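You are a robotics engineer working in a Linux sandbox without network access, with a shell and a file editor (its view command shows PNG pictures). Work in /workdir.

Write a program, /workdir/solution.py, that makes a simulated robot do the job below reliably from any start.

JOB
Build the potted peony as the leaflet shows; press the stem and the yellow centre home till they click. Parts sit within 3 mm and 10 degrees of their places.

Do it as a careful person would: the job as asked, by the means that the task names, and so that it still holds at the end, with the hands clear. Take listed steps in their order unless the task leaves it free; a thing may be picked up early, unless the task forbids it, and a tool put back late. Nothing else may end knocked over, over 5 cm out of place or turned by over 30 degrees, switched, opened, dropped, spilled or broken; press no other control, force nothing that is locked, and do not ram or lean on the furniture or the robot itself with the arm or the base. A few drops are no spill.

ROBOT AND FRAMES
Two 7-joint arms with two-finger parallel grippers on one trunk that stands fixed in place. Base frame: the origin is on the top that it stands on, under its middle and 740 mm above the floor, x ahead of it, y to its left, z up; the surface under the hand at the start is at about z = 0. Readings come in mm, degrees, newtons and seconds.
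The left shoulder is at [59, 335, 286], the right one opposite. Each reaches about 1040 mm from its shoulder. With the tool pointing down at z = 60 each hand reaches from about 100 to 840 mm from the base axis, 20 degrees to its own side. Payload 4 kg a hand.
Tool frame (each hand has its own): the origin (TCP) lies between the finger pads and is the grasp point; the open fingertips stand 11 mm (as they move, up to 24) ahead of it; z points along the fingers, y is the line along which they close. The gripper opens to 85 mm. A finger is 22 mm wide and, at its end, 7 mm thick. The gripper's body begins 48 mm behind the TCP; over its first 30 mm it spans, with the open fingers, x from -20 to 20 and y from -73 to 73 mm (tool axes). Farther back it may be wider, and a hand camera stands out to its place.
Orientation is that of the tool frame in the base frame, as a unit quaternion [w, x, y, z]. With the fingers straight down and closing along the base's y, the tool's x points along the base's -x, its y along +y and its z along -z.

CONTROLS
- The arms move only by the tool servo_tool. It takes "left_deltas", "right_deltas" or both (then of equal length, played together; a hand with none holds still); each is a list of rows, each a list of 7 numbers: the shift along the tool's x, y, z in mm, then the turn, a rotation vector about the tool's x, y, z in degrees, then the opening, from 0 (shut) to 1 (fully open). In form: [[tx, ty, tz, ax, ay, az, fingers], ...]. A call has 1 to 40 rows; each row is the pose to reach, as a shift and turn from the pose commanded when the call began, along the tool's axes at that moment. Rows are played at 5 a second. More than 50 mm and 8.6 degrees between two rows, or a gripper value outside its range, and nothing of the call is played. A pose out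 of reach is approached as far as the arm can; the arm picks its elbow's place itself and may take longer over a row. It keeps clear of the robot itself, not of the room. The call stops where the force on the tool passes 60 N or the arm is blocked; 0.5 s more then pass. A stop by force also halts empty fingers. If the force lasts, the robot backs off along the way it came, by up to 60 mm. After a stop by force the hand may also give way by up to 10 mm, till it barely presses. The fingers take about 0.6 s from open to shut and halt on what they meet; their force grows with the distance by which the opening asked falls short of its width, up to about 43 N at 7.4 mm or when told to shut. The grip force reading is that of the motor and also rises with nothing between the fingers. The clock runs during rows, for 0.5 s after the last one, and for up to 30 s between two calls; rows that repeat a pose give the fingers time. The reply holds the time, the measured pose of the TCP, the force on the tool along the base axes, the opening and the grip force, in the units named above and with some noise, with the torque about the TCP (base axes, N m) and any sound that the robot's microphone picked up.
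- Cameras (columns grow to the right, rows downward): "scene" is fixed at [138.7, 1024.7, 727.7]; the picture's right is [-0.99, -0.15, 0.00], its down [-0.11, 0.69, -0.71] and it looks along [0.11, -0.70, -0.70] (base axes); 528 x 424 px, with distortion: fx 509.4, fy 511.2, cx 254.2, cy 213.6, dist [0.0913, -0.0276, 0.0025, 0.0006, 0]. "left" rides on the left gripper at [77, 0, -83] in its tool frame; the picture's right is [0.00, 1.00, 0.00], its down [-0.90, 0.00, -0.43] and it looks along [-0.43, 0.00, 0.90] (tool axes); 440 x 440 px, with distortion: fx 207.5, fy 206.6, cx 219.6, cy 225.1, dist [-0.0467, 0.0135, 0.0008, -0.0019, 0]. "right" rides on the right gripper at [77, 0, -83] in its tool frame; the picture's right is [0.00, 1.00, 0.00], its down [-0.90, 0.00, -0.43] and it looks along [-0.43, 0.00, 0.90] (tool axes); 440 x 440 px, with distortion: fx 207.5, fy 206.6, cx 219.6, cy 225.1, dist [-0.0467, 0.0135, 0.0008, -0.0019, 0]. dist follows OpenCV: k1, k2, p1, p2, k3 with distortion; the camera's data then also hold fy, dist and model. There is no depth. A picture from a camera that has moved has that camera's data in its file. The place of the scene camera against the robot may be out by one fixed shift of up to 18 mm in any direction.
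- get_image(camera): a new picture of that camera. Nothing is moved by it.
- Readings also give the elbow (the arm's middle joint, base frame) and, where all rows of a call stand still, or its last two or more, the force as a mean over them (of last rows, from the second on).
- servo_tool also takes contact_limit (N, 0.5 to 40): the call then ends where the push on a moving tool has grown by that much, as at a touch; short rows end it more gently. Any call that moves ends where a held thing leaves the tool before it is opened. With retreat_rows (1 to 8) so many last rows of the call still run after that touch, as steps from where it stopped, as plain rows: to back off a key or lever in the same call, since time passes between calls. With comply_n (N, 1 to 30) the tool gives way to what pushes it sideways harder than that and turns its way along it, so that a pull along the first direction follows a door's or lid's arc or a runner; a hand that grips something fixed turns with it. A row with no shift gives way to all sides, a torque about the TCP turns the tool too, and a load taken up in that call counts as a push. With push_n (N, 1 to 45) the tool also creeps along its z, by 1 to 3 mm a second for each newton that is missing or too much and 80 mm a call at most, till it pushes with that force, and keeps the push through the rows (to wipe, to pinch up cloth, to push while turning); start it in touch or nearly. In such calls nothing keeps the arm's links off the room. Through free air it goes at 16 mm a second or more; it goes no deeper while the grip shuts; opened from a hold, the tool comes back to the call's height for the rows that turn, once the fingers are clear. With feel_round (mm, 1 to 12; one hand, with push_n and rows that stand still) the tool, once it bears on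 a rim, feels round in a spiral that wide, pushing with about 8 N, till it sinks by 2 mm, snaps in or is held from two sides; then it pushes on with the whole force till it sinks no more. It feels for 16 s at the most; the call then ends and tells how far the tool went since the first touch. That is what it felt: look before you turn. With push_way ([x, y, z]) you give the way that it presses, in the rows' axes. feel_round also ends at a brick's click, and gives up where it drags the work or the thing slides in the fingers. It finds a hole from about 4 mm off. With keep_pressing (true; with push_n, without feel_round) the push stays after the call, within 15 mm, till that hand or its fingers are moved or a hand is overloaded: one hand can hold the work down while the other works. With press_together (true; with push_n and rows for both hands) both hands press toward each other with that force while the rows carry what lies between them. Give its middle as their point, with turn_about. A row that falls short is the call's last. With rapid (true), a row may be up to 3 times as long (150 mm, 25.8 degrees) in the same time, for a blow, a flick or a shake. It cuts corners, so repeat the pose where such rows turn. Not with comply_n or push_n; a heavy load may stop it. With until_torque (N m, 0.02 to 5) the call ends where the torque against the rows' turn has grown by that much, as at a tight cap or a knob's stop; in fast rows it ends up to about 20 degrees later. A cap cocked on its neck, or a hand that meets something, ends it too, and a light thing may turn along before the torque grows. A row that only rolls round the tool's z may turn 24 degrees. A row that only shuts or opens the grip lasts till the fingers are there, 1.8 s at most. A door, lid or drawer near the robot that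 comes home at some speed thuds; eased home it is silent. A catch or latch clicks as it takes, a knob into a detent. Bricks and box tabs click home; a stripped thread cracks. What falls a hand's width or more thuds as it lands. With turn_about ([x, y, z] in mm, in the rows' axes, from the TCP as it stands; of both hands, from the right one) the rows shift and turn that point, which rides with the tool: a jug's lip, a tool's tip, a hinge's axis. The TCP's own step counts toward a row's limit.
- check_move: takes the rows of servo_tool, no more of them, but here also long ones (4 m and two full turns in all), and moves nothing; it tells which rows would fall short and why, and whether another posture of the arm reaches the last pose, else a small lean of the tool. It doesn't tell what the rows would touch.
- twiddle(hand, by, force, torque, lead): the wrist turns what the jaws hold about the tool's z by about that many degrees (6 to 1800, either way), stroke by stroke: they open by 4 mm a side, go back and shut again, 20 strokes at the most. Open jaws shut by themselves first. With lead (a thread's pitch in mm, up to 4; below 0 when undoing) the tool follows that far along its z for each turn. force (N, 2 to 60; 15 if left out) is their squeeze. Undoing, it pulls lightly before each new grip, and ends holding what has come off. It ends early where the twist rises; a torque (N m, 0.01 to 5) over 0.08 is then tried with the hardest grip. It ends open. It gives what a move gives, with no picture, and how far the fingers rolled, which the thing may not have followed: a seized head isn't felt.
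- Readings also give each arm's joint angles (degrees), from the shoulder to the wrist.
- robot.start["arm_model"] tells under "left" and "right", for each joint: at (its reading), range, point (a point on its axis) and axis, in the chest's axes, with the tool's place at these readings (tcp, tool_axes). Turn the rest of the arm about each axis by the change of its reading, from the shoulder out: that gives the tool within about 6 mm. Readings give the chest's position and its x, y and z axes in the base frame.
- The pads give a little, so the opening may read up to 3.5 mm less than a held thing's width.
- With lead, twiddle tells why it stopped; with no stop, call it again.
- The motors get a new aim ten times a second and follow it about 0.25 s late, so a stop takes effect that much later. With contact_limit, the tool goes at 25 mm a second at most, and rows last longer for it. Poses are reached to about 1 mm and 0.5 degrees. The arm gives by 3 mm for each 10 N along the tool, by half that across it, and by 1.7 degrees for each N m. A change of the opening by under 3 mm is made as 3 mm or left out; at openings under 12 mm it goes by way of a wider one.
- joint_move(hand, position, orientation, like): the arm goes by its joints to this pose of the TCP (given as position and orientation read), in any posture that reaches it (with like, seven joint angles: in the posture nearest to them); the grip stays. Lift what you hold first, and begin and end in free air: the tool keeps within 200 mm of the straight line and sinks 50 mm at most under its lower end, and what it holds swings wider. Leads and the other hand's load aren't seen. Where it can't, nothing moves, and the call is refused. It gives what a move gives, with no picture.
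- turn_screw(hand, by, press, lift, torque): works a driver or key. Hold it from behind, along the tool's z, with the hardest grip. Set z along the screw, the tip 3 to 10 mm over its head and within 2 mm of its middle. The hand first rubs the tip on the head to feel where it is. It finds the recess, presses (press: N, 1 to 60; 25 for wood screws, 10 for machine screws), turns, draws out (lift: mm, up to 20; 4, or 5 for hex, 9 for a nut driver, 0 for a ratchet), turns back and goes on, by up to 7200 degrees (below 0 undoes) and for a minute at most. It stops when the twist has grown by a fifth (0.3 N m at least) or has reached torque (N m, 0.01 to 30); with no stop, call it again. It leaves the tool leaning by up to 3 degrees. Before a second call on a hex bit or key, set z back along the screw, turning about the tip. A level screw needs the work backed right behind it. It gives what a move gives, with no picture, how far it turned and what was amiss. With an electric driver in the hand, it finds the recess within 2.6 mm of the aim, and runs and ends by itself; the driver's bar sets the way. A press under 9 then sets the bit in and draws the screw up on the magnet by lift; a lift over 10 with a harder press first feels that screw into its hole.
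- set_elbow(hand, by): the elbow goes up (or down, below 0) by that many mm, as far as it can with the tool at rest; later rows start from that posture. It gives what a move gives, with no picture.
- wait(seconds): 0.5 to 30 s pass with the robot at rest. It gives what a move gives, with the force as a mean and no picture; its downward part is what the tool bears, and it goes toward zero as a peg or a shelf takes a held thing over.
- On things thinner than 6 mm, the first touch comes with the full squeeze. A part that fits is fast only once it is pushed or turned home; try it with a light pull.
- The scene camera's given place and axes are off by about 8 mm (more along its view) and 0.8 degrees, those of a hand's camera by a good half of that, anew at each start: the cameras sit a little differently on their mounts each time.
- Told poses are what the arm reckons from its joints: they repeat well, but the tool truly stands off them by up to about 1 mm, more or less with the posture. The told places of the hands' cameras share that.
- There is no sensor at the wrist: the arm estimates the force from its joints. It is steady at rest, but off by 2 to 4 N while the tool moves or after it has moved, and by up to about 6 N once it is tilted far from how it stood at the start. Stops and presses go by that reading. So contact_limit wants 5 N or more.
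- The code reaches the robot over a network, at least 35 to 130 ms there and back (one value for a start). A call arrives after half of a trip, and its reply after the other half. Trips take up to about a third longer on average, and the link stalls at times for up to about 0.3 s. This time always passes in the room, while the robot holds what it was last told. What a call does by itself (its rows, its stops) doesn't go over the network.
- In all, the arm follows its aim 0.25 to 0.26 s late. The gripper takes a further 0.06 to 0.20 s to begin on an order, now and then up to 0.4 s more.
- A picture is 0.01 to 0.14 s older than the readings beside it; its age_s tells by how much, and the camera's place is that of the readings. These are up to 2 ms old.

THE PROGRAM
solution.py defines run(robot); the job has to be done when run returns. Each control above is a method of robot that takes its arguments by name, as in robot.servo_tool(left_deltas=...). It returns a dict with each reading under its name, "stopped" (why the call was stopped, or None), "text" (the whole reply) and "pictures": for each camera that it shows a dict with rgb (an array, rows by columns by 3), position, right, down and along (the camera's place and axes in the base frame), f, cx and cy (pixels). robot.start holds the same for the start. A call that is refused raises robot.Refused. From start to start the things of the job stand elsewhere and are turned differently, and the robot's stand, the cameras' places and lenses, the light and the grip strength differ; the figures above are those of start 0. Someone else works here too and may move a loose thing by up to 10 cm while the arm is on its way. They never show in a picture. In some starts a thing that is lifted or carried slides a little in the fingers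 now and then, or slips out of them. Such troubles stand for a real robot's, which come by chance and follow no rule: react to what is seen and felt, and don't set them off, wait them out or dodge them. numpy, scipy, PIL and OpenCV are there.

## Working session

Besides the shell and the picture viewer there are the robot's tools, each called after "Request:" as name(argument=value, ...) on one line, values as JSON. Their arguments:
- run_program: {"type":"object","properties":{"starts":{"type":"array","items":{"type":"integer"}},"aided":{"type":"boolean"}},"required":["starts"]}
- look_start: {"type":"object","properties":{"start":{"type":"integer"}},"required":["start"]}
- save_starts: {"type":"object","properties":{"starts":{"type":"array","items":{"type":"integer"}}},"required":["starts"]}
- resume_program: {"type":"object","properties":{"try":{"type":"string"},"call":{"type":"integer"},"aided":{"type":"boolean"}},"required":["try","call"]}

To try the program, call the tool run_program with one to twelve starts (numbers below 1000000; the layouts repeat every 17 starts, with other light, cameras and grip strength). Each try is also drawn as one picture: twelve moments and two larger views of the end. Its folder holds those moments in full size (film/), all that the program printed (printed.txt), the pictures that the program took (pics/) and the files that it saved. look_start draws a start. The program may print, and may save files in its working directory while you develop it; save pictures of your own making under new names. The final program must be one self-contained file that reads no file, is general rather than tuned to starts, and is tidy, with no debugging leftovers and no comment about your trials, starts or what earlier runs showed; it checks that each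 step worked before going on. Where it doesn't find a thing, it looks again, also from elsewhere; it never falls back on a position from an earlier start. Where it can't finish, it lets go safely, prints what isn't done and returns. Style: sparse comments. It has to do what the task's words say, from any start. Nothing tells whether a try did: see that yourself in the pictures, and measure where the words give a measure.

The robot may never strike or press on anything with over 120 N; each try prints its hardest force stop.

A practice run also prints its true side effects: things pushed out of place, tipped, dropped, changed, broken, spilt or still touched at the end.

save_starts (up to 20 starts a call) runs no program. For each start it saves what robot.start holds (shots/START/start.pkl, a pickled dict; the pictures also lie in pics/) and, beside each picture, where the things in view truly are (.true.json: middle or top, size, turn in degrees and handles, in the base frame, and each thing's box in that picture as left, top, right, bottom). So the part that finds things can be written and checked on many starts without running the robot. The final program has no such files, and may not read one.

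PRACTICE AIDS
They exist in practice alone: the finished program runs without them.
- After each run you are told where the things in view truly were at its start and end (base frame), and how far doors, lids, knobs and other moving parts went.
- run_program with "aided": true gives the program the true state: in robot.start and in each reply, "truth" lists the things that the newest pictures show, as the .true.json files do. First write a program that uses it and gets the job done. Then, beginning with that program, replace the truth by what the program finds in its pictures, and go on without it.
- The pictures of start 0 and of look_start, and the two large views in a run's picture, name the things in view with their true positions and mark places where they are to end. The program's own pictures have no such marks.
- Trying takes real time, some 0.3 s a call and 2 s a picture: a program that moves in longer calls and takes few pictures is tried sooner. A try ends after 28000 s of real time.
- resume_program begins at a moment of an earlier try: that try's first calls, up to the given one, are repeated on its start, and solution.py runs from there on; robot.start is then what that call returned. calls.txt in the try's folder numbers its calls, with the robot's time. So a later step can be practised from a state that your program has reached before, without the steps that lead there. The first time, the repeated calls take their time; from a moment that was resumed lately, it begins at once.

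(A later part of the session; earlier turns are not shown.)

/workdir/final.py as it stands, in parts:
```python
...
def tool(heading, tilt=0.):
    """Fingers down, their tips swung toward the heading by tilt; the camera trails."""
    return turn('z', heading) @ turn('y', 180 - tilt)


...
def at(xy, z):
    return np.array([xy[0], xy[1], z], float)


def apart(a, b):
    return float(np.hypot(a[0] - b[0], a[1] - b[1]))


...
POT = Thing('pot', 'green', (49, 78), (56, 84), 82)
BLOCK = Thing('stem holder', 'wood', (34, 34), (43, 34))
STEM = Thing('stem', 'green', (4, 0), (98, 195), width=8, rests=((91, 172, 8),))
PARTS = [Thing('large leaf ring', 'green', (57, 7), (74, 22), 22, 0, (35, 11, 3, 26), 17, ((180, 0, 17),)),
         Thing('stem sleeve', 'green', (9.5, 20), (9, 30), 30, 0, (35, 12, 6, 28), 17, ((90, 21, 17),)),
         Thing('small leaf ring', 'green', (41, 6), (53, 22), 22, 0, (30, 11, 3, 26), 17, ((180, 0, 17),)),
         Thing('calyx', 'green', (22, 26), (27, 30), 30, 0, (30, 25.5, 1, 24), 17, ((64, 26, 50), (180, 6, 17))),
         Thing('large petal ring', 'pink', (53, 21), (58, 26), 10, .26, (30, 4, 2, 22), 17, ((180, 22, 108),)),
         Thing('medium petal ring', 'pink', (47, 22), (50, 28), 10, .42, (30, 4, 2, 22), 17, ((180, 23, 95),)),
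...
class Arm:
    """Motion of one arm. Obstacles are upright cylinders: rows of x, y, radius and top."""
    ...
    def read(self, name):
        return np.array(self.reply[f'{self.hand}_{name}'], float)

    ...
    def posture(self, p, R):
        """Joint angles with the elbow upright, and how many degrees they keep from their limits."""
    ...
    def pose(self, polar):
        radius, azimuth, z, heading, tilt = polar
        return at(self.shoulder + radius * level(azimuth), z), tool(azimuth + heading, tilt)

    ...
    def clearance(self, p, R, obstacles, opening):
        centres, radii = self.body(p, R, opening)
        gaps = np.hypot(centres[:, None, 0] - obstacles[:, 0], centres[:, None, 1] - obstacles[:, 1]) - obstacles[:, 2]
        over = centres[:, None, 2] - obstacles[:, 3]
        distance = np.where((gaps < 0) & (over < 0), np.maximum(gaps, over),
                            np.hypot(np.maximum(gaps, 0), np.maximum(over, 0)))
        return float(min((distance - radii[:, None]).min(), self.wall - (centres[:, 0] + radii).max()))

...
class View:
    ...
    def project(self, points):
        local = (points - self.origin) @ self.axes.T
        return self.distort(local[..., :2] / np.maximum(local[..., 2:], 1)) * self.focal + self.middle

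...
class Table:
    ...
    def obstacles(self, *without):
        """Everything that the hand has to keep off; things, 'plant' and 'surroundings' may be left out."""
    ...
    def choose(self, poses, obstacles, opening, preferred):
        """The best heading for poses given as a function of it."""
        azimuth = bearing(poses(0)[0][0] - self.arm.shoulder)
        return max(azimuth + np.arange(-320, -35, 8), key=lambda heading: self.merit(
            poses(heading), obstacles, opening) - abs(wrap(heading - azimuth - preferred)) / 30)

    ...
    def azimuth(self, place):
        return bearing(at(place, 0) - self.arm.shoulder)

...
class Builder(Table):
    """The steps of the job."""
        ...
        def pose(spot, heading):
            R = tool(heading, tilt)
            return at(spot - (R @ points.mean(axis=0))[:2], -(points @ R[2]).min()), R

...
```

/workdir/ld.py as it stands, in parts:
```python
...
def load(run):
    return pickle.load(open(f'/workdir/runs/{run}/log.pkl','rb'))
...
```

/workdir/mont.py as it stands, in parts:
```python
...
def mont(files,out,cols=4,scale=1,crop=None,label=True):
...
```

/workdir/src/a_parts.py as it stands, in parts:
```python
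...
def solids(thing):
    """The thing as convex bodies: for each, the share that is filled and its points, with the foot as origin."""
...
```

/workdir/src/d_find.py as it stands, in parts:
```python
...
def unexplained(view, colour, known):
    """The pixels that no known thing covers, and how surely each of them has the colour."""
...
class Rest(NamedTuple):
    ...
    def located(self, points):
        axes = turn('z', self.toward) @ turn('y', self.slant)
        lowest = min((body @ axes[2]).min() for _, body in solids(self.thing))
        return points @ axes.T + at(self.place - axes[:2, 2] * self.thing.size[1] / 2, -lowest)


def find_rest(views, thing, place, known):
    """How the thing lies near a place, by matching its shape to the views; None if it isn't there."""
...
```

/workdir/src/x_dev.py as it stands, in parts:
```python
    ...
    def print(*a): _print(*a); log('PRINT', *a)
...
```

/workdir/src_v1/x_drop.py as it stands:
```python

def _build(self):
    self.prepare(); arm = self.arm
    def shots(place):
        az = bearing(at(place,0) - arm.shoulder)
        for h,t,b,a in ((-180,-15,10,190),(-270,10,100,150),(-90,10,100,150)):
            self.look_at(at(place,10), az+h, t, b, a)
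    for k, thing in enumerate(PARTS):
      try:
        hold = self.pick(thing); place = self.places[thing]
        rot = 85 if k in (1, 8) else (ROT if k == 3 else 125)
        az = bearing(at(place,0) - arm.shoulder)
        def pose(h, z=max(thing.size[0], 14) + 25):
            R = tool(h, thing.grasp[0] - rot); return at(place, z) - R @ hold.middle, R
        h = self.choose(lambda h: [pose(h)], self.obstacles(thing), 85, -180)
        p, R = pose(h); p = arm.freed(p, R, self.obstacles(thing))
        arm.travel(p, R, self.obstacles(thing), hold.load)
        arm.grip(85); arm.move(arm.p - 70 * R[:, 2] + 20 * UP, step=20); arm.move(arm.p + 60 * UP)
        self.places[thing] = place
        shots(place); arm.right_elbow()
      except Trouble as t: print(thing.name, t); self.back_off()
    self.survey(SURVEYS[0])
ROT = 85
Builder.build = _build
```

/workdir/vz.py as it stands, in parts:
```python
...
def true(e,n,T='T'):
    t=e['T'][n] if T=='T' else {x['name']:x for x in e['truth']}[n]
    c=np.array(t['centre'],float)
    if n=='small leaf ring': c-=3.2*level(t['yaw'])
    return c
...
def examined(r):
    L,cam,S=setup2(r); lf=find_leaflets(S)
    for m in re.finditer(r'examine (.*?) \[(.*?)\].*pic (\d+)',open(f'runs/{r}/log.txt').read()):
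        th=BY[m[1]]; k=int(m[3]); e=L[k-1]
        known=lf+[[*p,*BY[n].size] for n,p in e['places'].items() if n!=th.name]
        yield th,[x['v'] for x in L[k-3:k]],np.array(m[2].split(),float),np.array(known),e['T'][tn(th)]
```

```bash
cd /workdir && cat src/x_dev.py src/x_drop.py mk.sh ed.py; ls runs | tail -20; cut -c1-220 runs/017_start43/log.txt | head -150
```

```text
import pickle, sys, time, traceback
np.set_printoptions(precision=1, suppress=True, linewidth=200)
_print = print
TN={'stem':'flower stem','stem sleeve':'green stem sleeve','calyx':'green calyx','yellow centre':'yellow flower centre'}
_run = run
def run(robot):
    global print
    LOG = open('log.txt', 'w'); pics = []; T = {t['name']: t for t in robot.start.get('truth', [])}; S = {'t': 0}
    def log(*a): LOG.write('%.0f ' % S['t'] + ' '.join(map(str, a)) + '\n'); LOG.flush()
    def print(*a): _print(*a); log('PRINT', *a)
    note = Arm.note
    gi = robot.get_image
    def look2(self):
        r = gi(camera='left'); pic = r['pictures']['left']
        for t in r.get('truth', []): T[t['name']] = t
        f = sys._getframe(1); tag = f.f_code.co_name + '/' + f.f_back.f_code.co_name
        pics.append(dict(tag=tag, pic=pic, p=self.arm.p, R=self.arm.R, op=self.arm.opening, truth=r.get('truth'), T=dict(T), t=S['t'], error=self.camera.error.copy(), tint=self.camera.tint, built=len(self.built), places={k.name: v for k, v in self.places.items()}))
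        return View(self.camera, pic, self.arm.p, self.arm.R, self.arm.opening)
    Builder.look = look2
    def note2(self, r):
        S['t'] = r['t']; h = [l for l in r['text'].split('\n') if l.startswith('heard')]
        if r['stopped'] and 'changed by as much' not in r['stopped'] or h: log('  !!', r[self.hand + '_position'], r[self.hand + '_opening'], (r['stopped'] or '')[:110], h)
        return note(self, r)
    Arm.note = note2
    def wrapm(cls, name, show):
        f = getattr(cls, name)
        def g(self, *a, **k):
            r = f(self, *a, **k); show(self, r, *a, **k); return r
        setattr(cls, name, g)
    def ch(self, h, poses, o, op, pref):
        P = poses(h)
        if sys._getframe(2).f_code.co_name != 'set_down': log('  heading rel %d room %d clear %d' % (h - bearing(poses(0)[0][0] - self.arm.shoulder), min(self.arm.posture(*x)[1] for x in P), min(self.arm.clearance(*x, o, op) for x in P)))
    wrapm(Builder, 'choose', ch)
    wrapm(Builder, 'prepare', lambda s, r: log('prepared', s.camera.error, {k.name[:11]: v.round().tolist() for k, v in s.places.items()}, len(s.leaflets), len(s.clutter), s.arm.wall))
    wrapm(Builder, 'pick', lambda s, r, t: log('picked', t.name, s.places[t], 'w', r.width, 'tilt %.0f' % r.tilt, 'foot', r.foot, 'pic', len(pics)))
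    wrapm(Builder, 'aim', lambda s, r, h: log('  stem', s.places[POT], 'pic', len(pics)))
    wrapm(Builder, 'aim_stem', lambda s, r, *a: log('  socket', r, 'pic', len(pics)))
    wrapm(Builder, 'thread', lambda s, r, h: log('  threaded', r))
    wrapm(Builder, 'is_mounted', lambda s, r, h: log('  mounted', r))
    wrapm(Builder, 'stack_height', lambda s, r: log('  stack', r))
    wrapm(Builder, 'examine', lambda s, r, t, p: log('  examine', t.name, p, r and (r.place, round(r.toward), round(r.slant)), 'pic', len(pics), [(x['centre'], x['tilt']) for x in T.values() if x['name'] == TN.get(t.name, t.name)]))
    wrapm(Builder, 'grip_fallen', lambda s, r, t: log('  gripped at %.0f to %.0f op %.1f' % (tilt_of(s.arm.R), r[0], s.arm.opening)))
    wrapm(Builder, 'set_down', lambda s, r, *a: log('  set down', r))
    wrapm(Arm, 'grip', lambda s, r, o: s.p[2] < 200 and abs(tilt_of(s.R)) > 44 and log('  grip', round(o), s.opening, s.polar(s.p, s.R).round(), s.read('joint angles').round()))
    robot.T = T
    wrapm(Hold, 'follow', lambda s, r, v: log('  follow %.2f' % r, s.slide))
    wrapm(Arm, 'feel', lambda s, r, p, *a, **k: log('  feel', r, 'short %.1f' % (s.p[2] - p[2]), 'z %.1f' % s.p[2], sys._getframe(2).f_code.co_name))
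    wrapm(Arm, 'press', lambda s, r, *a: log('  press', r, s.p[2], s.read('wrist_force')))
    try: _run(robot)
    except Exception: print(traceback.format_exc())
    pickle.dump(pics, open('log.pkl', 'wb'))

TN={'stem':'flower stem','stem sleeve':'green stem sleeve','calyx':'green calyx','yellow centre':'yellow flower centre'}
def _build(self):
    self.prepare(); arm = self.arm
    def truly(thing):
        self.look_at(at(arm.p, 0), self.azimuth(arm.p) - 180, -15, 0, 400); return np.array(self.robot.T[TN.get(thing.name, thing.name)]['centre'][:2])
    for k, thing in enumerate(PARTS + [STEM]):
      try:
        if thing is STEM:
            self.take_stem(); pts = np.vstack([b for _, b in solids(thing)]) * [1, 1, -1] + [0, 0, STEM_HANG]; tilt = -80
        else:
            g = thing.grasp
            if thing.size[0] > 45: thing2 = thing._replace(grasp=(42,) + g[1:]); self.places[thing2] = self.places.pop(thing); PARTS[k] = thing = thing2
            hold = self.pick(thing)
            axes = np.array([np.cross([0, 1, 0], hold.upright), [0, 1, 0], hold.upright])
            pts = np.vstack([b for _, b in solids(thing)]) @ axes + hold.start
            tilt = hold.tilt - (90 if k in (1, 8) else (64 if self.places[POT][1] > 230 else 125) if k == 3 else 125)
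        self.set_down(thing, tilt, pts)
        self.places.pop(thing, None); self.dropped = True; arm.right_elbow()
        if thing is STEM: self.persist(self.plant)
        else: self.stand_up(thing); arm.right_elbow()
      except Trouble as t: print(thing.name, t); self.let_go()
Builder.build = _build
#!/bin/sh
cd /workdir/src; cat a_base.py a_parts.py b_arm.py c_eye.py d_find.py e_job.py > ../final.py
if [ "$1" = final ]; then cp ../final.py ../solution.py; else cat ../final.py x_dev.py > ../solution.py; fi
python3 -c "import ast;ast.parse(open('/workdir/solution.py').read())"; python3 -m pyflakes ../final.py 2>/dev/null; wc -l ../final.py
def sub(f,a,b):
    f='/workdir/src/'+{'A':'a_base','P':'a_parts','B':'b_arm','C':'c_eye','D':'d_find','J':'e_job','X':'x_dev'}.get(f,f)+'.py'
    s=open(f).read(); assert s.count(a)==1,(f,a,s.count(a)); open(f,'w').write(s.replace(a,b))
def between(f,a,b,new):
    f='/workdir/src/'+{'A':'a_base','P':'a_parts','B':'b_arm','C':'c_eye','D':'d_find','J':'e_job','X':'x_dev'}.get(f,f)+'.py'
    s=open(f).read(); assert s.count(a)==1,(f,a,s.count(a)); i=s.index(a); j=s.index(b,i+1) if b else len(s); open(f,'w').write(s[:i]+new+s[j:])
013_start38
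013_start39
014_start35
014_start36
014_start37
014_start40
014_start41
014_start42
014_start43
014_start45
014_start46
014_start48
014_start49
014_start50
015_start38
015_start43
016_start38
016_start43
017_start38
017_start43
47 prepared [-1.9  1.4 -7.   0.2 -0.4 -0.2] {'stem holder': [358.0, 395.0], 'pot': [396.0, 246.0], 'large petal': [464.0, 83.0], 'medium peta': [168.0, 90.0], 'calyx': [228.0, 481.0], 'small petal': [112.0, 508.0], 'larg
47   heading rel -280 room 63 clear 37
62   feel False short 0.4 z 35.8 pick
65 picked large leaf ring [439.  536.6] w 17.6 tilt 42 foot [15.7  0.  33.9] pic 15
73   feel False short 0.1 z 58.2 set_down
74   grip 28 27.6 [ 402.   29.   58. -220.  -83.] [-129.  111.  -58.  129.  -15.    3.  142.]
78   set down [440. 520.]
105 PRINT large leaf ring the arm falls short
107   heading rel -184 room 22 clear 31
107   heading rel -136 room 18 clear 15
109 PRINT stem sleeve the stem sleeve is not where it was
111   heading rel -104 room 48 clear 30
113 PRINT small leaf ring the small leaf ring is not where it was
116   heading rel -120 room 41 clear 41
116   heading rel -104 room 50 clear 33
118 PRINT calyx the arm falls short
120   heading rel -232 room 29 clear 33
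122 PRINT large petal ring the large petal ring is not where it was
124   heading rel -120 room 58 clear 64
126 PRINT medium petal ring the medium petal ring is not where it was
129   heading rel -208 room 41 clear 35
131 PRINT small petal ring the small petal ring is not where it was
133   heading rel -96 room 10 clear 34
133   heading rel -96 room 34 clear 14
135 PRINT tiny petal ring the tiny petal ring is not where it was
138   heading rel -224 room 57 clear 34
138   heading rel -216 room 51 clear 35
140 PRINT yellow centre the yellow centre is not where it was
143   heading rel -104 room 52 clear 131
144 PRINT stem the arm falls short
146 PRINT The peony is built.
```

```bash
cd /workdir && cut -c1-240 runs/017_start38/log.txt | head -170; ls runs/017_start43; tail -60 runs/017_start43/calls.txt | cut -c1-250 | head -40; cat kin.py | head -60
```

```text
47 prepared [ 4.2  0.4 -1.5  0.1  0.1  0. ] {'stem holder': [500.0, 398.0], 'pot': [340.0, 199.0], 'large petal': [527.0, 65.0], 'medium peta': [279.0, 373.0], 'small petal': [279.0, 613.0], 'calyx': [293.0, 494.0], 'large leaf ': [441.0, 6
47   heading rel -320 room 46 clear 51
65   feel False short -0.2 z 35.2 pick
68 picked large leaf ring [440.8 616.7] w 16.8 tilt 42 foot [16.1  0.  32.7] pic 15
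86   feel True short 248.9 z 307.4 set_down
87   !! [430.7, 575.0, 307.4] 26.7  ['heard: thud']
89   set down [440. 600.]
133   examine large leaf ring [485.9 636.1] (array([488.3, 635.6]), 8, 0) pic 24 [([487.0, 636.0, 11.0], 0)]
133   heading rel -96 room 19 clear 37
133   heading rel -88 room 24 clear 37
145   feel False short -0.1 z 36.9 pick
149 picked stem sleeve [192.1 484.6] w 16.8 tilt 35 foot [12.8  0.  36. ] pic 27
159   feel False short -0.2 z 223.7 set_down
160   !! [178.5, 484.1, 223.7] 26.7  ['heard: thud']
163   set down [200. 480.]
208   examine stem sleeve [136.8 499.8] (array([136.8, 499.7]), 133, 90) pic 36 [([137.0, 500.0, 8.0], 90)]
218   feel False short 0.1 z 27.7 grip_fallen
220   gripped at 35 to -55 op 15.6
230   feel False short -0.7 z 213.6 set_down
232   !! [381.2, 522.4, 213.5] 26.1  ['heard: thud']
234   set down [400. 520.]
246   examine stem sleeve [400. 520.] (array([369.5, 546.7]), 123, 89) pic 39 [([371.0, 546.0, 8.0], 90)]
254   feel False short 0.7 z 27.1 grip_fallen
257   gripped at 20 to -69 op 15.6
268   feel False short 0.1 z 345.2 set_down
270   !! [182.1, 477.8, 345.1] 26.1  ['heard: thud']
271   !! [155.6, 473.5, 355.5] 26.1 stopped in row 5 (left hand): the arm was blocked (arm near the robot's body); the commanded pose is now the m []
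271 PRINT stem sleeve stopped in row 5 (left hand): the arm was blocked (arm near the robot's body); the commanded pose is now the measured one
273   heading rel -119 room 53 clear 52
283 PRINT small leaf ring the small leaf ring is not where it was
286   heading rel -120 room 67 clear 42
286   heading rel -160 room 40 clear 37
307   feel False short 1.6 z 52.5 pick
310 picked calyx [293.2 493.1] w 17.1 tilt 30 foot [23.5  0.  47.4] pic 43
326   feel True short 322.1 z 402.5 set_down
327   !! [174.9, 475.3, 402.6] 26.7  ['heard: thud']
330   set down [200. 480.]
367   examine calyx [135.4 380.9] (array([139.4, 382.7]), 220, 66) pic 52 [([140.0, 383.0, 15.0], 63)]
378 PRINT calyx the arm falls short
381   heading rel -320 room 56 clear 16
402   feel False short 1.2 z 29.8 pick
405 picked large petal ring [525.7  64.6] w 16.5 tilt 42 foot [13.2  0.  27.9] pic 55
417   feel False short -0.1 z 58.7 set_down
418   grip 26 26.7 [ 326.   29.   58. -236.  -83.] [-120.   88.  -38.  124.  -37.   36.  166.]
422   set down [360. 480.]
459   examine large petal ring [382.8 478.3] (array([382.6, 478.6]), 9, -1) pic 64 [([382.0, 477.0, 13.0], 0)]
462   heading rel -208 room 56 clear 35
479   feel False short 1.3 z 29.9 pick
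482 picked medium petal ring [279.6 371.7] w 16.5 tilt 42 foot [12.2  0.  28.5] pic 67
498   feel True short 224.3 z 283.0 set_down
503   set down [280. 360.]
536   examine medium petal ring [307.4 422.4] (array([310.6, 427.3]), -119, 180) pic 76 [([314.0, 428.0, 20.0], 170)]
543 PRINT medium petal ring the arm falls short
545   heading rel -104 room 69 clear 34
554 PRINT small petal ring the small petal ring is not where it was
558   heading rel -120 room 69 clear 51
558   heading rel -120 room 54 clear 57
569   feel False short 0.0 z 27.2 pick
572 picked tiny petal ring [160.3 602.1] w 53.7 tilt 30 foot [11.7  0.  24.8] pic 80
586   feel True short 316.2 z 397.5 set_down
587   !! [272.1, 380.5, 397.4] 64.5  ['heard: thud']
590   set down [280. 360.]
622   examine tiny petal ring [472.8 279.8] (array([473.4, 278.8]), 1, -3) pic 89 [([474.0, 281.0, 12.0], 0)]
629   heading rel -272 room 61 clear 17
629   heading rel -120 room 46 clear 0
647   feel False short -0.3 z 35.6 pick
649 picked yellow centre [399.  403.2] w 23.7 tilt 30 foot [11.1  0.  34.8] pic 92
658   feel False short -0.5 z 255.3 set_down
659   !! [143.4, 592.9, 255.2] 33.3  ['heard: thud']
662   set down [160. 600.]
691 PRINT yellow centre the arm falls short
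694   heading rel -104 room 44 clear 55
715   feel False short -0.1 z 174.9 take_stem
726   feel False short 0.9 z 450.3 set_down
728   !! [267.7, 80.5, 450.2] 17.7  ['heard: thud']
731   set down [360.  40.]
764   examine stem [258.7  87. ] (array([322.3,  54.5]), 157, 91) pic 111 [([292.0, 68.0, 6.0], 91)]
772 PRINT Again: the arm falls short
802   examine stem [259.5  86.7] (array([297.9,  64.4]), 337, 90) pic 120 [([292.0, 68.0, 6.0], 91)]
811 PRINT Again: the arm falls short
849   examine stem [135.7 380.9] None pic 129 [([292.0, 68.0, 6.0], 91)]
864   examine stem [218.4 493.3] None pic 132 [([292.0, 68.0, 6.0], 91)]
908   examine stem [296.5  66.2] (array([292. ,  67.5]), 157, 91) pic 141 [([292.0, 68.0, 6.0], 91)]
926   feel False short 0.2 z 25.9 grip_fallen
930   gripped at -0 to -75 op 8.1
940   feel False short 0.3 z 31.0 set_down
944   set down [360.  40.]
944 PRINT Again: the stem lay awkwardly
982   examine stem [422.4  58.9] (array([383.1,  47.9]), 191, 91) pic 150 [([389.0, 49.0, 6.0], 91)]
998   feel False short 0.0 z 26.6 grip_fallen
1001   gripped at 20 to -71 op 15.9
1001   heading rel -72 room 0 clear 117
1013   socket (array([340.2, 199.2,  82. ]), None) pic 152
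1022   feel True short 46.5 z 261.8 plant
1023   heading rel -72 room 0 clear 118
1027   socket (array([340. , 199.2,  82. ]), None) pic 154
1036   feel True short 46.7 z 262.0 plant
1037   heading rel -72 room 0 clear 117
1042   socket (array([339.9, 199.1,  82. ]), None) pic 156
1052   feel True short 15.0 z 230.3 plant
1064   press False 213.1 [-0.8 -1.4 31.2]
1066   heading rel -72 room 0 clear 117
1071   socket (array([339.7, 199.1,  82. ]), array([-31.4,  -4.8, 166.3])) pic 158
1078 PRINT Again: the arm falls short
1086   !! [347.0, 72.3, 167.7] 24.3  ['heard: thud']
1124   examine stem [426.4 115.3] (array([427.2, 113. ]), 63, 91) pic 167 [([426.0, 113.0, 6.0], 91)]
1139   feel False short -1.0 z 25.6 grip_fallen
1141   grip 0 8.1 [ 430.  -19.   27. -278.  -45.] [ -4.  56.   4.  94. -43.  67. 155.]
1142   gripped at -45 to 46 op 8.1
1142   heading rel -104 room 33 clear 113
1152   socket (array([340.1, 199.2,  82. ]), None) pic 169
1162   feel True short 12.8 z 235.4 plant
1167   !! [354.8, 217.2, 233.9] 8.1  ['heard: snap']
1167   press True 233.9 [-1.7  2.5 20.4]
1170 PRINT The peony is built.
calls.txt
film
film.png
log.pkl
log.txt
pics
printed.txt
solution.py
47 77.8 s servo_tool
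48 93.3 s joint_move
49 95.8 s servo_tool
50 96.7 s servo_tool
51 97.5 s servo_tool
52 98.3 s servo_tool
53 99.1 s servo_tool
54 99.9 s servo_tool
55 100.7 s servo_tool
56 101.5 s servo_tool
57 102.3 s servo_tool
58 103.1 s servo_tool
59 103.9 s servo_tool
60 104.7 s servo_tool
61 106.1 s servo_tool
62 106.9 s servo_tool
63 108.1 s servo_tool
64 109.0 s servo_tool
65 109.1 s get_image
66 110.5 s servo_tool
67 111.3 s servo_tool
68 112.5 s servo_tool
69 113.3 s servo_tool
70 113.4 s get_image
71 114.8 s servo_tool
72 115.6 s servo_tool
73 117.2 s servo_tool
74 118.0 s servo_tool
75 119.2 s servo_tool
76 120.0 s servo_tool
77 121.2 s servo_tool
78 122.1 s servo_tool
79 122.2 s get_image
80 123.5 s servo_tool
81 124.3 s servo_tool
82 125.6 s servo_tool
83 126.4 s servo_tool
84 126.5 s get_image
85 127.8 s servo_tool
86 128.7 s servo_tool
class Kin:
    def __init__(s,m,chest):
        s.at=np.radians(m['at']); s.lim=np.array(m['range'],float)
        s.pt=np.array(m['point'],float)+chest; s.ax=np.array(m['axis'],float); s.ax/=np.linalg.norm(s.ax,axis=1)[:,None]
        s.tcp=np.array(m['tcp'],float)+chest; s.R=np.array(m['tool_axes'],float).T
        s.K=[np.array([[0,-a[2],a[1]],[a[2],0,-a[0]],[-a[1],a[0],0]]) for a in s.ax]
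    def fk(s,q):
        R=np.eye(3);t=np.zeros(3);P=[];A=[]
        for i,d in enumerate(np.radians(q)-s.at):
            P.append(R@s.pt[i]+t);A.append(R@s.ax[i])
            Ri=np.eye(3)+np.sin(d)*s.K[i]+(1-np.cos(d))*s.K[i]@s.K[i]
            t=t+R@(s.pt[i]-Ri@s.pt[i]);R=R@Ri
        return R@s.tcp+t,R@s.R,np.array(P),np.array(A)
    def ik(s,p,R,q0,it=60):
        q=np.array(q0,float)
        for k in range(it):
            pp,RR,P,A=s.fk(q)
            e=np.r_[(p-pp)/300,Rot.from_matrix(R@RR.T).as_rotvec()]
            J=np.vstack([np.cross(A,pp-P).T/300,A.T])
            Ji=J.T@np.linalg.inv(J@J.T+1e-3*np.eye(6))
            pull=np.zeros(7); pull[2]=-np.radians(q[2])*0.3
            dq=Ji@e+(np.eye(7)-Ji@J)@pull*(k<it-15)
            dq*=min(1,0.4/max(1e-9,np.abs(dq).max()))
            q=np.clip(q+np.degrees(dq),s.lim[:,0],s.lim[:,1])
        pp,RR,_,_=s.fk(q)
        return q,np.linalg.norm(pp-p)+300*np.linalg.norm(Rot.from_matrix(R@RR.T).as_rotvec())
def tool(heading,tilt=0): return rz(heading)@ry(-tilt)@DOWN
HAND=np.array([[0,48,0,13],[0,-48,0,13],[0,55,-25,16],[0,-55,-25,16],[0,55,-63,22],[0,-55,-63,22],[0,20,-63,24],[0,-20,-63,24],
 [0,0,-100,45],[0,0,-140,45],[0,0,-190,48],[0,0,-250,48],[0,0,-310,50],[83,0,-96,22],[55,0,-120,22],[55,25,-155,25],[55,-25,-155,25]],float)
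def clearance(p,R,things,skip=()):
    c=HAND[:,:3]@R.T+p; best=1e9
    for t in things:
        if t['name'] in skip: continue
        x,y,_=t['centre']; top=t['foot_top_z'][1]; rad=max(t['size'][:2])/2
        if 'leaflet' in t['name']:
            d=((x-96+c[:,2]*0.5)-c[:,0])*0.89; d=np.maximum(d,np.abs(c[:,1]-y)-210); d=np.maximum(d,c[:,2]-top)
        else:
            d=np.hypot(np.maximum(np.hypot(c[:,0]-x,c[:,1]-y)-rad,0),np.maximum(c[:,2]-top,0))
        best=min(best,(d-HAND[:,3]).min())
    return best
```

```bash
cd /workdir && python3 - <<'E'
import pickle,numpy as np,json,glob
np.set_printoptions(precision=1,suppress=True,linewidth=200)
s=pickle.load(open('shots/0/start.pkl','rb'))
m=s['arm_model']['left']
for k in m: print(k,np.array(m[k]).tolist())
for n in range(17):
    f=glob.glob(f'shots/{n}/pics/*scene.true.json')
    if not f: continue
    T=json.load(open(f[0])); T=T if isinstance(T,list) else T.get('things',T)
    print(n,[(t['name'][:14],[round(x) for x in t['centre'][:2]],[round(x) for x in t['size']]) for t in T if not any(w in t['name'] for w in ('ring','calyx','sleeve','centre','stem','pot'))])
E
cat lay.py; cat mont.py
```

```text
at [-8.44, 2.13, 19.89, 94.98, -0.72, 83.01, -151.58]
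range [[-175.0, 175.0], [-126.0, 126.0], [-175.0, 175.0], [2.0, 145.0], [-175.0, 175.0], [-117.0, 117.0], [-175.0, 175.0]]
point [[60.0, 330.0, -128.3], [59.2, 335.3, 0.0], [66.0, 342.8, 210.3], [76.7, 338.3, 420.4], [261.7, 431.1, 395.0], [354.3, 481.0, 382.2], [354.4, 480.9, 214.7]]
axis [[0.0, 0.0, -1.0], [-0.1468, 0.9892, 0.0], [0.0367, 0.0054, 0.9993], [-0.4744, 0.8802, 0.0126], [0.873, 0.4723, -0.1215], [-0.4758, 0.8796, 0.0001], [0.0001, 0.0001, -1.0]]
slides [False, False, False, False, False, False, False]
tcp [354.4, 480.9, 72.7]
tool_axes [[-1.0, 0.0002, -0.0001], [0.0002, 1.0, 0.0001], [0.0001, 0.0001, -1.0]]
0 [('teal succulent', [350, -97], [50, 50, 41]), ('red berry clus', [428, -97], [49, 49, 44]), ('teal succulent', [272, -97], [50, 50, 41]), ('drilled block', [417, 503], [60, 60, 34]), ('cream rose', [350, -173], [49, 49, 45])]
1 [('drilled block', [309, 369], [60, 60, 34]), ('peony leaflet', [594, 220], [420, 193, 265]), ('red berry clus', [378, -247], [49, 49, 44]), ('teal succulent', [300, -247], [50, 50, 41]), ('teal succulent', [222, -247], [50, 50, 41])]
2 [('teal succulent', [350, -97], [50, 50, 41]), ('red berry clus', [428, -97], [49, 49, 44]), ('teal succulent', [272, -97], [50, 50, 41]), ('drilled board', [350, -135], [136, 224, 18]), ('cream rose', [350, -173], [49, 49, 45])]
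3 [('teal succulent', [350, -97], [50, 50, 41]), ('red berry clus', [428, -97], [49, 49, 44]), ('teal succulent', [272, -97], [50, 50, 41]), ('drilled block', [382, 491], [60, 60, 34]), ('cream rose', [350, -173], [49, 49, 45])]
4 [('teal succulent', [350, -97], [50, 50, 41]), ('red berry clus', [428, -97], [49, 49, 44]), ('teal succulent', [272, -97], [50, 50, 41]), ('drilled block', [498, 398], [60, 60, 34]), ('peony leaflet', [644, 370], [420, 193, 265])]
5 [('drilled block', [406, 307], [60, 60, 34]), ('peony leaflet', [641, 260], [420, 193, 265]), ('teal succulent', [350, -197], [50, 50, 41]), ('red berry clus', [428, -197], [49, 49, 44]), ('teal succulent', [272, -197], [50, 50, 41])]
6 [('teal succulent', [350, -97], [50, 50, 41]), ('red berry clus', [428, -97], [49, 49, 44]), ('teal succulent', [272, -97], [50, 50, 41]), ('cream rose', [350, -173], [49, 49, 45]), ('teal succulent', [428, -173], [50, 50, 41])]
7 [('peony leaflet', [648, 124], [420, 193, 265]), ('drilled block', [261, 273], [60, 60, 34])]
8 [('teal succulent', [350, -97], [50, 50, 41]), ('red berry clus', [428, -97], [49, 49, 44]), ('teal succulent', [272, -97], [50, 50, 41]), ('drilled block', [383, 504], [60, 60, 34]), ('cream rose', [350, -173], [49, 49, 45])]
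9 [('teal succulent', [350, -197], [50, 50, 41]), ('red berry clus', [428, -197], [49, 49, 44]), ('teal succulent', [272, -197], [50, 50, 41]), ('peony leaflet', [644, 270], [420, 193, 265]), ('drilled board', [350, -235], [136, 224, 18])]
10 [('drilled block', [388, 494], [60, 60, 34]), ('teal succulent', [350, -97], [50, 50, 41]), ('red berry clus', [428, -97], [49, 49, 44]), ('teal succulent', [272, -97], [50, 50, 41]), ('cream rose', [350, -173], [49, 49, 45])]
11 [('teal succulent', [350, -97], [50, 50, 41]), ('red berry clus', [428, -97], [49, 49, 44]), ('teal succulent', [272, -97], [50, 50, 41]), ('drilled board', [350, -135], [136, 224, 18]), ('cream rose', [350, -173], [49, 49, 45])]
12 [('peony leaflet', [638, 289], [420, 193, 265]), ('drilled block', [478, 327], [60, 60, 34]), ('red berry clus', [428, -197], [49, 49, 44]), ('teal succulent', [350, -197], [50, 50, 41]), ('teal succulent', [272, -197], [50, 50, 41])]
13 [('teal succulent', [350, -97], [50, 50, 41]), ('red berry clus', [428, -97], [49, 49, 44]), ('teal succulent', [272, -97], [50, 50, 41]), ('drilled block', [379, 491], [60, 60, 34]), ('cream rose', [350, -173], [49, 49, 45])]
14 [('drilled block', [405, 322], [60, 60, 34]), ('peony leaflet', [594, 220], [420, 193, 265]), ('red berry clus', [378, -247], [49, 49, 44]), ('teal succulent', [300, -247], [50, 50, 41])]
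15 [('drilled block', [427, 195], [60, 60, 34]), ('peony leaflet', [644, 170], [420, 193, 265]), ('teal succulent', [350, -297], [50, 50, 41]), ('red berry clus', [428, -297], [49, 49, 44])]
16 [('red berry clus', [378, -47], [49, 49, 44]), ('teal succulent', [300, -47], [50, 50, 41]), ('teal succulent', [378, -123], [50, 50, 41]), ('cream rose', [300, -123], [49, 49, 45]), ('drilled board', [300, -85], [136, 224, 18])]
from vz import *
import json,types
exec(open('/workdir/src/e_job.py').read())
def layouts():
    try: return pickle.load(open('/workdir/lay.pkl','rb'))
    except Exception: pass
    out={}
    for r in RUNS:
        L=load(r); n=int(r.split('start')[1]); T={}
        for e in L[:12]:
            for t in e['truth'] or []: T.setdefault(t['name'],t)
        out[n]=T
    pickle.dump(out,open('/workdir/lay.pkl','wb')); return out
START=pickle.load(open('/workdir/shots/0/start.pkl','rb'))
def builder(T):
    b=Builder(types.SimpleNamespace(start=START))
    for t in PARTS+[POT,BLOCK]: b.places[t]=np.array(T[tn(t)]['centre'][:2],float)
    lf=T['peony leaflet']['centre']; foot=lf[0]-96
    b.fixed+=[[foot+18+back,lf[1]+25+side,26,min(275,2*back+30)] for back in range(0,170,20) for side in np.linspace(-235,195,15)]
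    b.arm.wall=foot+195
    return b
import cv2,numpy as np,sys
def mont(files,out,cols=4,scale=1,crop=None,label=True):
    ims=[]
    for f in files:
        im=cv2.imread(f) if isinstance(f,str) else f
        if crop: im=im[crop[1]:crop[3],crop[0]:crop[2]]
        im=cv2.resize(im,None,fx=scale,fy=scale,interpolation=cv2.INTER_CUBIC)
        if label and isinstance(f,str): cv2.putText(im,f.split('/')[-1][:-4],(3,14),0,0.45,(0,255,255),1)
        ims.append(im)
    H=max(i.shape[0] for i in ims);W=max(i.shape[1] for i in ims)
    ims=[cv2.copyMakeBorder(i,0,H-i.shape[0],0,W-i.shape[1],0) for i in ims]
    while len(ims)%cols: ims.append(ims[0]*0)
    cv2.imwrite(out,np.vstack([np.hstack(ims[r:r+cols]) for r in range(0,len(ims),cols)]))
```

View /workdir/runs/017_start38/film.png

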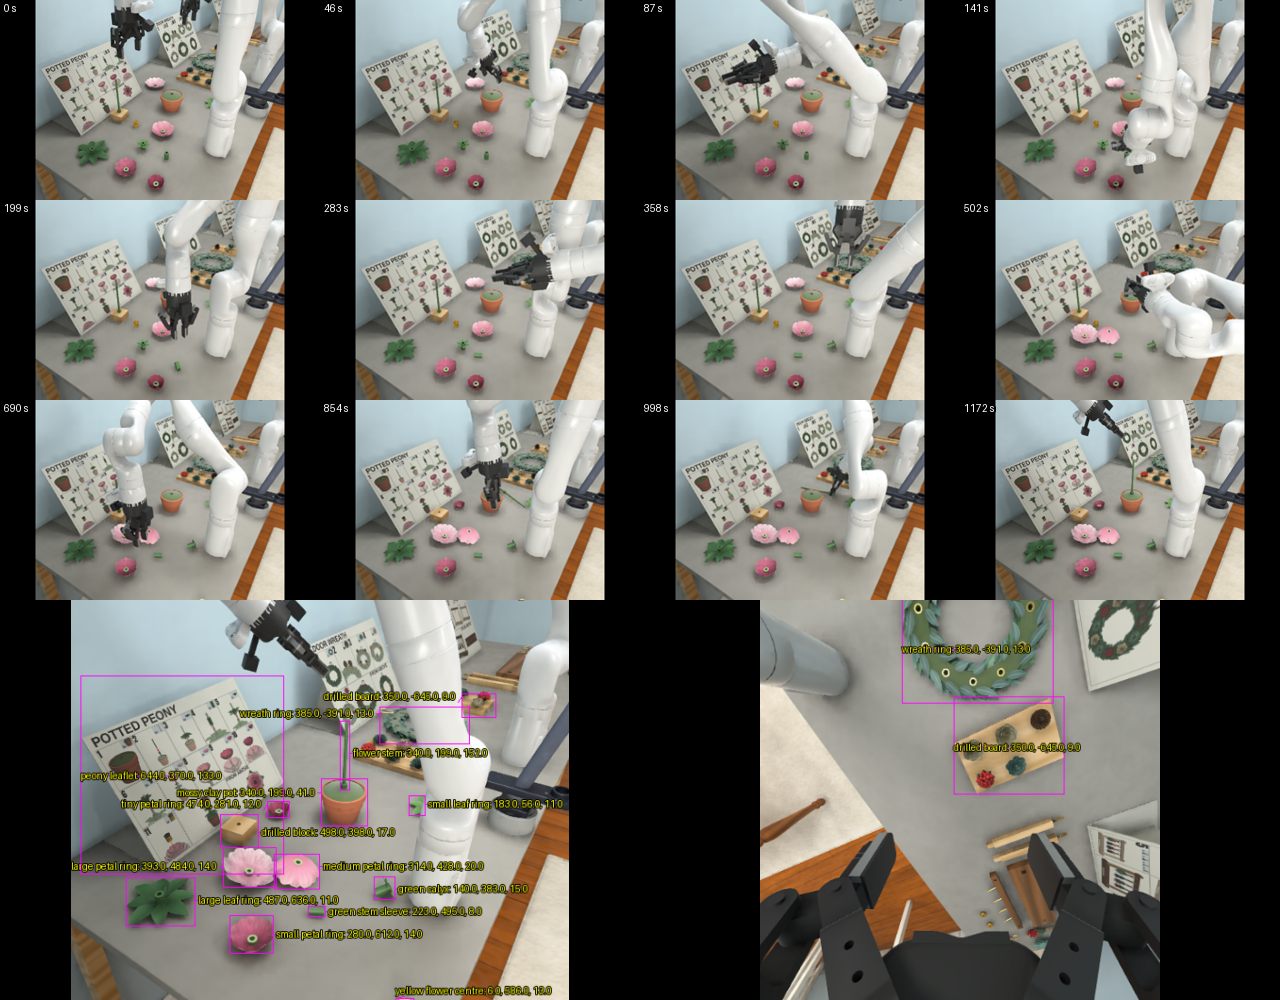

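```bash
cd /workdir && cat > w11.py <<'E'
import pickle,types,numpy as np
exec(open('final.py').read())
np.set_printoptions(precision=0,suppress=True,linewidth=220)
S=pickle.load(open('shots/0/start.pkl','rb'))
a=Arm(types.SimpleNamespace(start=S),'left'); print(a.links,a.shoulder)
for tilt in (48,-35,-42,-50,-58):
    print('tilt',tilt); hs=np.arange(-340,-19,20); print('     ',' '.join('%4d'%h for h in hs))
    for r in (150,200,250,300,350,400,450,500,550):
        print('%4d '%r,' '.join('%4d'%a.posture(*a.pose([r,0,45,h,tilt]))[1] for h in hs))
E
python3 w11.py
```

```text
[np.float64(420.7747734833922), np.float64(314.45872543149443), np.float64(309.50003231017604)] [ 60. 330. 286.]
tilt 48
      -340 -320 -300 -280 -260 -240 -220 -200 -180 -160 -140 -120 -100  -80  -60  -40  -20
 150   -79  -43  -17    4   24   41   53   58   57   58   53   41   24    4  -17  -43  -79
 200   -90  -43  -11   16   40   59   54   51   50   51   54   59   40   16  -11  -43  -90
 250   -90  -35    0   30   58   54   48   43   42   43   48   54   58   30    0  -35  -90
 300   -65  -22   14   47   57   48   41   36   35   36   41   48   57   47   14  -22  -65
 350   -40   -5   30   62   53   43   34   29   27   29   34   43   53   62   30   -5  -40
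 400   -18   12   48   60   48   37   27   20   18   20   27   37   48   60   48   12  -18
 450     2   31   67   57   44   31   19   10    7   10   19   31   44   57   67   31    2
 500    13   50   66   54   39   24    9   -3  -11   -3    9   24   39   54   66   50   13
 550    16   55   66   51   34   14  -90  -90  -90  -90  -90   14   34   51   66   55   16
tilt -35
      -340 -320 -300 -280 -260 -240 -220 -200 -180 -160 -140 -120 -100  -80  -60  -40  -20
 150   -17  -16  -17  -17  -14  -37  -69  -90  -90  -90  -69  -37  -14  -17  -17  -16  -17
 200   -16  -13  -12  -15  -13  -24  -56  -90  -90  -90  -56  -24  -13  -15  -12  -13  -16
 250   -14   -9   -7   -8  -15   -9  -39  -90  -90  -90  -39   -9  -15   -8   -7   -9  -14
 300   -12   -6   -2   -1   -6  -18  -20  -47  -63  -47  -20  -18   -6   -1   -2   -6  -12
 350   -11   -3    1    4    2   -8  -13  -23  -33  -23  -13   -8    2    4    1   -3  -11
 400   -10   -1    6   10   10    2  -13  -15  -20  -15  -13    2   10   10    6   -1  -10
 450    -8    1   10   16   18   13    0  -15  -20  -15    0   13   18   16   10    1   -8
 500    -6    4   14   21   25   23   12   -5  -20   -5   12   23   25   21   14    4   -6
 550    -4    8   18   26   32   33   26    7  -20    7   26   33   32   26   18    8   -4
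tilt -42
      -340 -320 -300 -280 -260 -240 -220 -200 -180 -160 -140 -120 -100  -80  -60  -40  -20
 150   -18  -17  -17  -17   -6  -27  -55  -90  -90  -90  -55  -27   -6  -17  -17  -17  -18
 200   -16  -14  -13  -16  -13  -18  -51  -90  -90  -90  -51  -18  -13  -16  -13  -14  -16
 250   -15  -11   -9  -10  -19   -5  -39  -90  -90  -90  -39   -5  -19  -10   -9  -11  -15
 300   -13   -8   -4   -4  -11  -12  -22  -59  -90  -59  -22  -12  -11   -4   -4   -8  -13
 350   -11   -5    0    1   -3  -16   -4  -34  -49  -34   -4  -16   -3    1    0   -5  -11
 400   -10   -2    4    6    4   -6  -16  -11  -23  -11  -16   -6    4    6    4   -2  -10
 450    -8    1    8   12   11    3  -12  -15  -20  -15  -12    3   11   12    8    1   -8
 500    -6    5   13   17   18   12   -1  -16  -20  -16   -1   12   18   17   13    5   -6
 550   -90    2   18   23   25   22    9   -8  -20   -8    9   22   25   23   18    2  -90
tilt -50
      -340 -320 -300 -280 -260 -240 -220 -200 -180 -160 -140 -120 -100  -80  -60  -40  -20
 150   -18  -17  -18  -17   -8  -14  -39  -68  -90  -68  -39  -14   -8  -17  -18  -17  -18
 200   -16  -14  -14  -17  -12   -8  -40  -90  -90  -90  -40   -8  -12  -17  -14  -14  -16
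 250   -15  -11  -10  -12  -18    0  -33  -90  -90  -90  -33    0  -18  -12  -10  -11  -15
 300   -13   -8   -6   -7  -14   -8  -21  -65  -90  -65  -21   -8  -14   -7   -6   -8  -13
 350   -12   -5   -2   -2   -7  -17   -5  -42  -65  -42   -5  -17   -7   -2   -2   -5  -12
 400   -10   -2    2    3    0  -13   -7  -20  -35  -20   -7  -13    0    3    2   -2  -10
 450    -7    1    7    9    6   -4  -17   -8  -20   -8  -17   -4    6    9    7    1   -7
 500    -9    6   12   15   13    3  -13  -15  -20  -15  -13    3   13   15   12    6   -9
 550   -90  -90   12   21   20   12   -3  -17  -20  -17   -3   12   20   21   12  -90  -90
tilt -58
      -340 -320 -300 -280 -260 -240 -220 -200 -180 -160 -140 -120 -100  -80  -60  -40  -20
 150   -18  -17  -18  -17  -10   -1  -23  -44  -53  -44  -23   -1  -10  -17  -18  -17  -18
 200   -17  -15  -15  -18  -12    2  -27  -60  -90  -60  -27    2  -12  -18  -15  -15  -17
 250   -15  -12  -11  -14  -17    1  -24  -67  -90  -67  -24    1  -17  -14  -11  -12  -15
 300   -14   -9   -7   -9  -17   -5  -15  -58  -90  -58  -15   -5  -17   -9   -7   -9  -14
 350   -12   -6   -3   -4  -11  -13   -2  -41  -68  -41   -2  -13  -11   -4   -3   -6  -12
 400    -9   -2    1    1   -4  -18    0  -23  -41  -23    0  -18   -4    1    1   -2   -9
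 450    -6    2    7    7    1  -11  -10   -3  -20   -3  -10  -11    1    7    7    2   -6
 500   -90   -7   12   13    8   -3  -19   -9  -20   -9  -19   -3    8   13   12   -7  -90
 550   -90  -90    1   20   15    5  -12  -16  -20  -16  -12    5   15   20    1  -90  -90
```

```bash
cd /workdir && cat > lay.py <<'E'
import pickle,types,numpy as np
exec(open('/workdir/final.py').read())
TN={'stem':'flower stem','stem sleeve':'green stem sleeve','calyx':'green calyx','yellow centre':'yellow flower centre','pot':'mossy clay pot','stem holder':'drilled block'}
def tn(t): return TN.get(t.name,t.name)
def layouts(): return pickle.load(open('/workdir/lay.pkl','rb'))
START=pickle.load(open('/workdir/shots/0/start.pkl','rb'))
def builder(T):
    b=Builder(types.SimpleNamespace(start=START))
    for t in PARTS+[POT,BLOCK]: b.places[t]=np.array(T[tn(t)]['centre'][:2],float)
    lf=T['peony leaflet']['centre']; foot=lf[0]-96
    b.leaflets=[[foot+18+back,lf[1]+25+side,26,min(275,2*back+30)] for back in range(0,170,20) for side in np.linspace(-235,195,15)]
    b.arm.wall=foot+195
    b.spots=list(b.places.values())
    w=[t for k,t in T.items() if 'board' in k and t['centre'][1]>-400]
    if w: b.clutter=[[w[0]['centre'][0]+dx,w[0]['centre'][1]+dy,22,60] for dx in range(-100,101,25) for dy in range(-50,51,25)]
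    return b
E
cat > w12.py <<'E'
from lay import *
np.set_printoptions(precision=0,suppress=True,linewidth=220)
L=layouts(); print(sorted(L))
for n in sorted(L):
    if n>17: continue
    b=builder(L[n]); a=b.arm; P=b.places[POT]; az=b.azimuth(P)
    S=np.array(b.spots)
    out=[]
    for tilt in (-43,48):
        h=b.choose(lambda h:[(at(P,z),tool(h,tilt)) for z in (215,275)],b.obstacles(STEM),10,-100)
        out.append((tilt,round(h-az),round(min(a.posture(at(P,z),tool(h,tilt))[1] for z in (215,275))),round(a.clearance(at(P,215),tool(h,tilt),b.obstacles(STEM),10))))
    print(n,P,round(apart(P,a.shoulder)),out,'area',S.min(0),S.max(0),'rmax',round(max(apart(s,a.shoulder) for s in S)), L[n]['peony leaflet']['centre'][:2])
E
python3 w12.py
```

```text
[0, 1, 2, 3, 4, 5, 6, 7, 8, 9, 10, 11, 12, 13, 14, 15, 16]
0 [349. 380.] 293 [(-43, -120, 20, 122), (48, -104, 26, 121)] area [90. 92.] [565. 634.] rmax 558 [613.0, 424.0]
1 [342. 220.] 303 [(-43, -120, 21, 100), (48, -104, 25, 121)] area [  95. -122.] [486. 529.] rmax 514 [594.0, 220.0]
2 [345. 384.] 290 [(-43, -120, 20, 122), (48, -104, 26, 121)] area [131.  25.] [584. 660.] rmax 568 [644.0, 370.0]
3 [330. 380.] 275 [(-43, -120, 18, 122), (48, -104, 26, 121)] area [119.  48.] [504. 630.] rmax 526 [632.0, 409.0]
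4 [340. 199.] 309 [(-43, -112, 20, 96), (48, -104, 25, 121)] area [162.  56.] [526. 616.] rmax 536 [644.0, 370.0]
5 [427. 192.] 392 [(-43, -104, 26, 122), (48, -104, 22, 87)] area [ 215. -114.] [482. 480.] rmax 572 [641.0, 260.0]
6 [444. 305.] 385 [(-43, -104, 26, 122), (48, -104, 23, 110)] area [126.  15.] [451. 657.] rmax 473 [646.0, 349.0]
7 [451. 118.] 445 [(-43, -104, 31, 122), (48, -96, 25, 72)] area [  52. -202.] [481. 453.] rmax 562 [648.0, 124.0]
8 [377. 377.] 320 [(-43, -112, 21, 122), (48, -104, 25, 121)] area [150. 123.] [478. 659.] rmax 453 [628.0, 336.0]
9 [397. 246.] 347 [(-43, -104, 22, 122), (48, -104, 24, 121)] area [114. -65.] [463. 536.] rmax 474 [644.0, 270.0]
10 [316. 320.] 256 [(-43, -120, 16, 121), (48, -104, 26, 121)] area [173.  57.] [474. 677.] rmax 496 [644.0, 370.0]
11 [381. 360.] 322 [(-43, -104, 20, 122), (48, -104, 25, 121)] area [79. 30.] [509. 645.] rmax 510 [639.0, 343.0]
12 [345. 251.] 296 [(-43, -120, 20, 121), (48, -104, 26, 121)] area [169. -72.] [478. 505.] rmax 501 [638.0, 289.0]
13 [360. 351.] 301 [(-43, -120, 21, 122), (48, -104, 26, 121)] area [117.  53.] [498. 638.] rmax 516 [645.0, 398.0]
14 [263. 217.] 232 [(-43, -120, 13, 37), (48, -104, 27, 121)] area [ 64. -69.] [417. 566.] rmax 450 [594.0, 220.0]
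15 [263. 247.] 219 [(-43, -112, 11, 52), (48, -104, 27, 121)] area [ 127. -164.] [443. 416.] rmax 589 [644.0, 170.0]
16 [404. 399.] 351 [(-43, -104, 22, 122), (48, -104, 24, 121)] area [ 45. 197.] [423. 704.] rmax 462 [598.0, 403.0]
```

```bash
cd /workdir && cat vz.py | head -70; cat w10.py
```

```text
from ld import *
exec(open('/workdir/src/a_base.py').read()); exec(open('/workdir/src/a_parts.py').read()); exec(open('/workdir/src/b_arm.py').read()); exec(open('/workdir/src/c_eye.py').read())
import os
if os.path.exists('/workdir/src/d_find.py'): exec(open('/workdir/src/d_find.py').read())
def setup(r):
    L=load(r); cam=Camera(); D={e['tag']:e for e in L}
    for e in L: e['v']=View(cam,e['pic'],e['p'],e['R'],e['op'])
    S=[e['v'] for e in L if e['tag'].startswith('survey')]; cam.balance(S)
    return L,D,cam,S
def true(e,n,T='T'):
    t=e['T'][n] if T=='T' else {x['name']:x for x in e['truth']}[n]
    c=np.array(t['centre'],float)
    if n=='small leaf ring': c-=3.2*level(t['yaw'])
    return c
TN={'pot':'mossy clay pot','stem holder':'flower stem','stem sleeve':'green stem sleeve','calyx':'green calyx','yellow centre':'yellow flower centre'}
def tn(t): return TN.get(t.name,t.name)
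def setup2(r):
    L=load(r); cam=Camera()
    for e in L: e['v']=View(cam,e['pic'],e['p'],e['R'],e['op'])
    cam.tint=L[-1]['tint']; cam.error=L[-1]['error']
    return L,cam,[e['v'] for e in L[:6]]
import re
TN['stem']='flower stem'
BY={t.name:t for t in PARTS+[STEM,POT,BLOCK]}
def examined(r):
    L,cam,S=setup2(r); lf=find_leaflets(S)
    for m in re.finditer(r'examine (.*?) \[(.*?)\].*pic (\d+)',open(f'runs/{r}/log.txt').read()):
        th=BY[m[1]]; k=int(m[3]); e=L[k-1]
        known=lf+[[*p,*BY[n].size] for n,p in e['places'].items() if n!=th.name]
        yield th,[x['v'] for x in L[k-3:k]],np.array(m[2].split(),float),np.array(known),e['T'][tn(th)]
from vz import *
import time,sys
for r in sys.argv[1:]:
    for th,V,place,known,t in examined(r):
        if t['tilt']<20: continue
        t0=time.time(); R=find_rest(V,th,place,known); print(r[9:],th.name,t['centre'],t['tilt'],t['yaw'],R and (R.place,round(R.toward),round(R.slant)),'%.1fs'%(time.time()-t0))
        if th is STEM:
            from mont import mont
            ims=[]
            for v in V:
                im=v.rgb[...,::-1].astype(np.uint8).copy(); im[...,2]=np.maximum(im[...,2],v.colour('green')*255)
                for s,p in solids(th): cv2.polylines(im,[cv2.convexHull((v.project(R.located(p))*16).astype(np.int32))],True,(255,0,0),1,cv2.LINE_AA,4)
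                ims.append(im[:300])
            if '38' in r: mont(ims,'v/a.png',cols=3,label=False)
```

```bash
cd /workdir && cat > w13.py <<'E'
from vz import *
from mont import mont
import sys
ims=[]
for th,V,place,known,t in examined(sys.argv[1]):
    if th is not STEM or apart(place,t['centre'])>100: continue
    R=find_rest(V,th,place,known); R2=find_rest(V,th,R.place,known)
    print(t['centre'],t['yaw'],place,R.place,round(R.toward),R2.place,round(R2.toward))
    for v in V:
        im=v.rgb[...,::-1].astype(np.uint8).copy(); free,c=unexplained(v,'green',known); im[...,2]=np.maximum(im[...,2],c*255); im[free<.5]//=2
        for s,p in solids(th): cv2.polylines(im,[cv2.convexHull((v.project(R.located(p))*16).astype(np.int32))],True,(255,0,0),1,cv2.LINE_AA,4)
        ims.append(im[:300])
mont(ims,'v/a.png',cols=3,label=False)
E
python3 w13.py 017_start38
```

```text
[292.0, 68.0, 6.0] 29.0 [258.7  87. ] [322.26  54.47] 157 [291.73  67.61] 157
[292.0, 68.0, 6.0] 29.0 [259.5  86.7] [297.87  64.36] 337 [290.95  67.7 ] 157
[292.0, 68.0, 6.0] 29.0 [296.5  66.2] [291.97  67.55] 157 [291.97  67.55] 157
[389.0, 49.0, 6.0] -83.0 [422.4  58.9] [383.08  47.92] 191 [389.26  49.11] 11
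[426.0, 113.0, 6.0] -44.0 [426.4 115.3] [427.17 113.  ] 62 [427.16 113.04] 63
```

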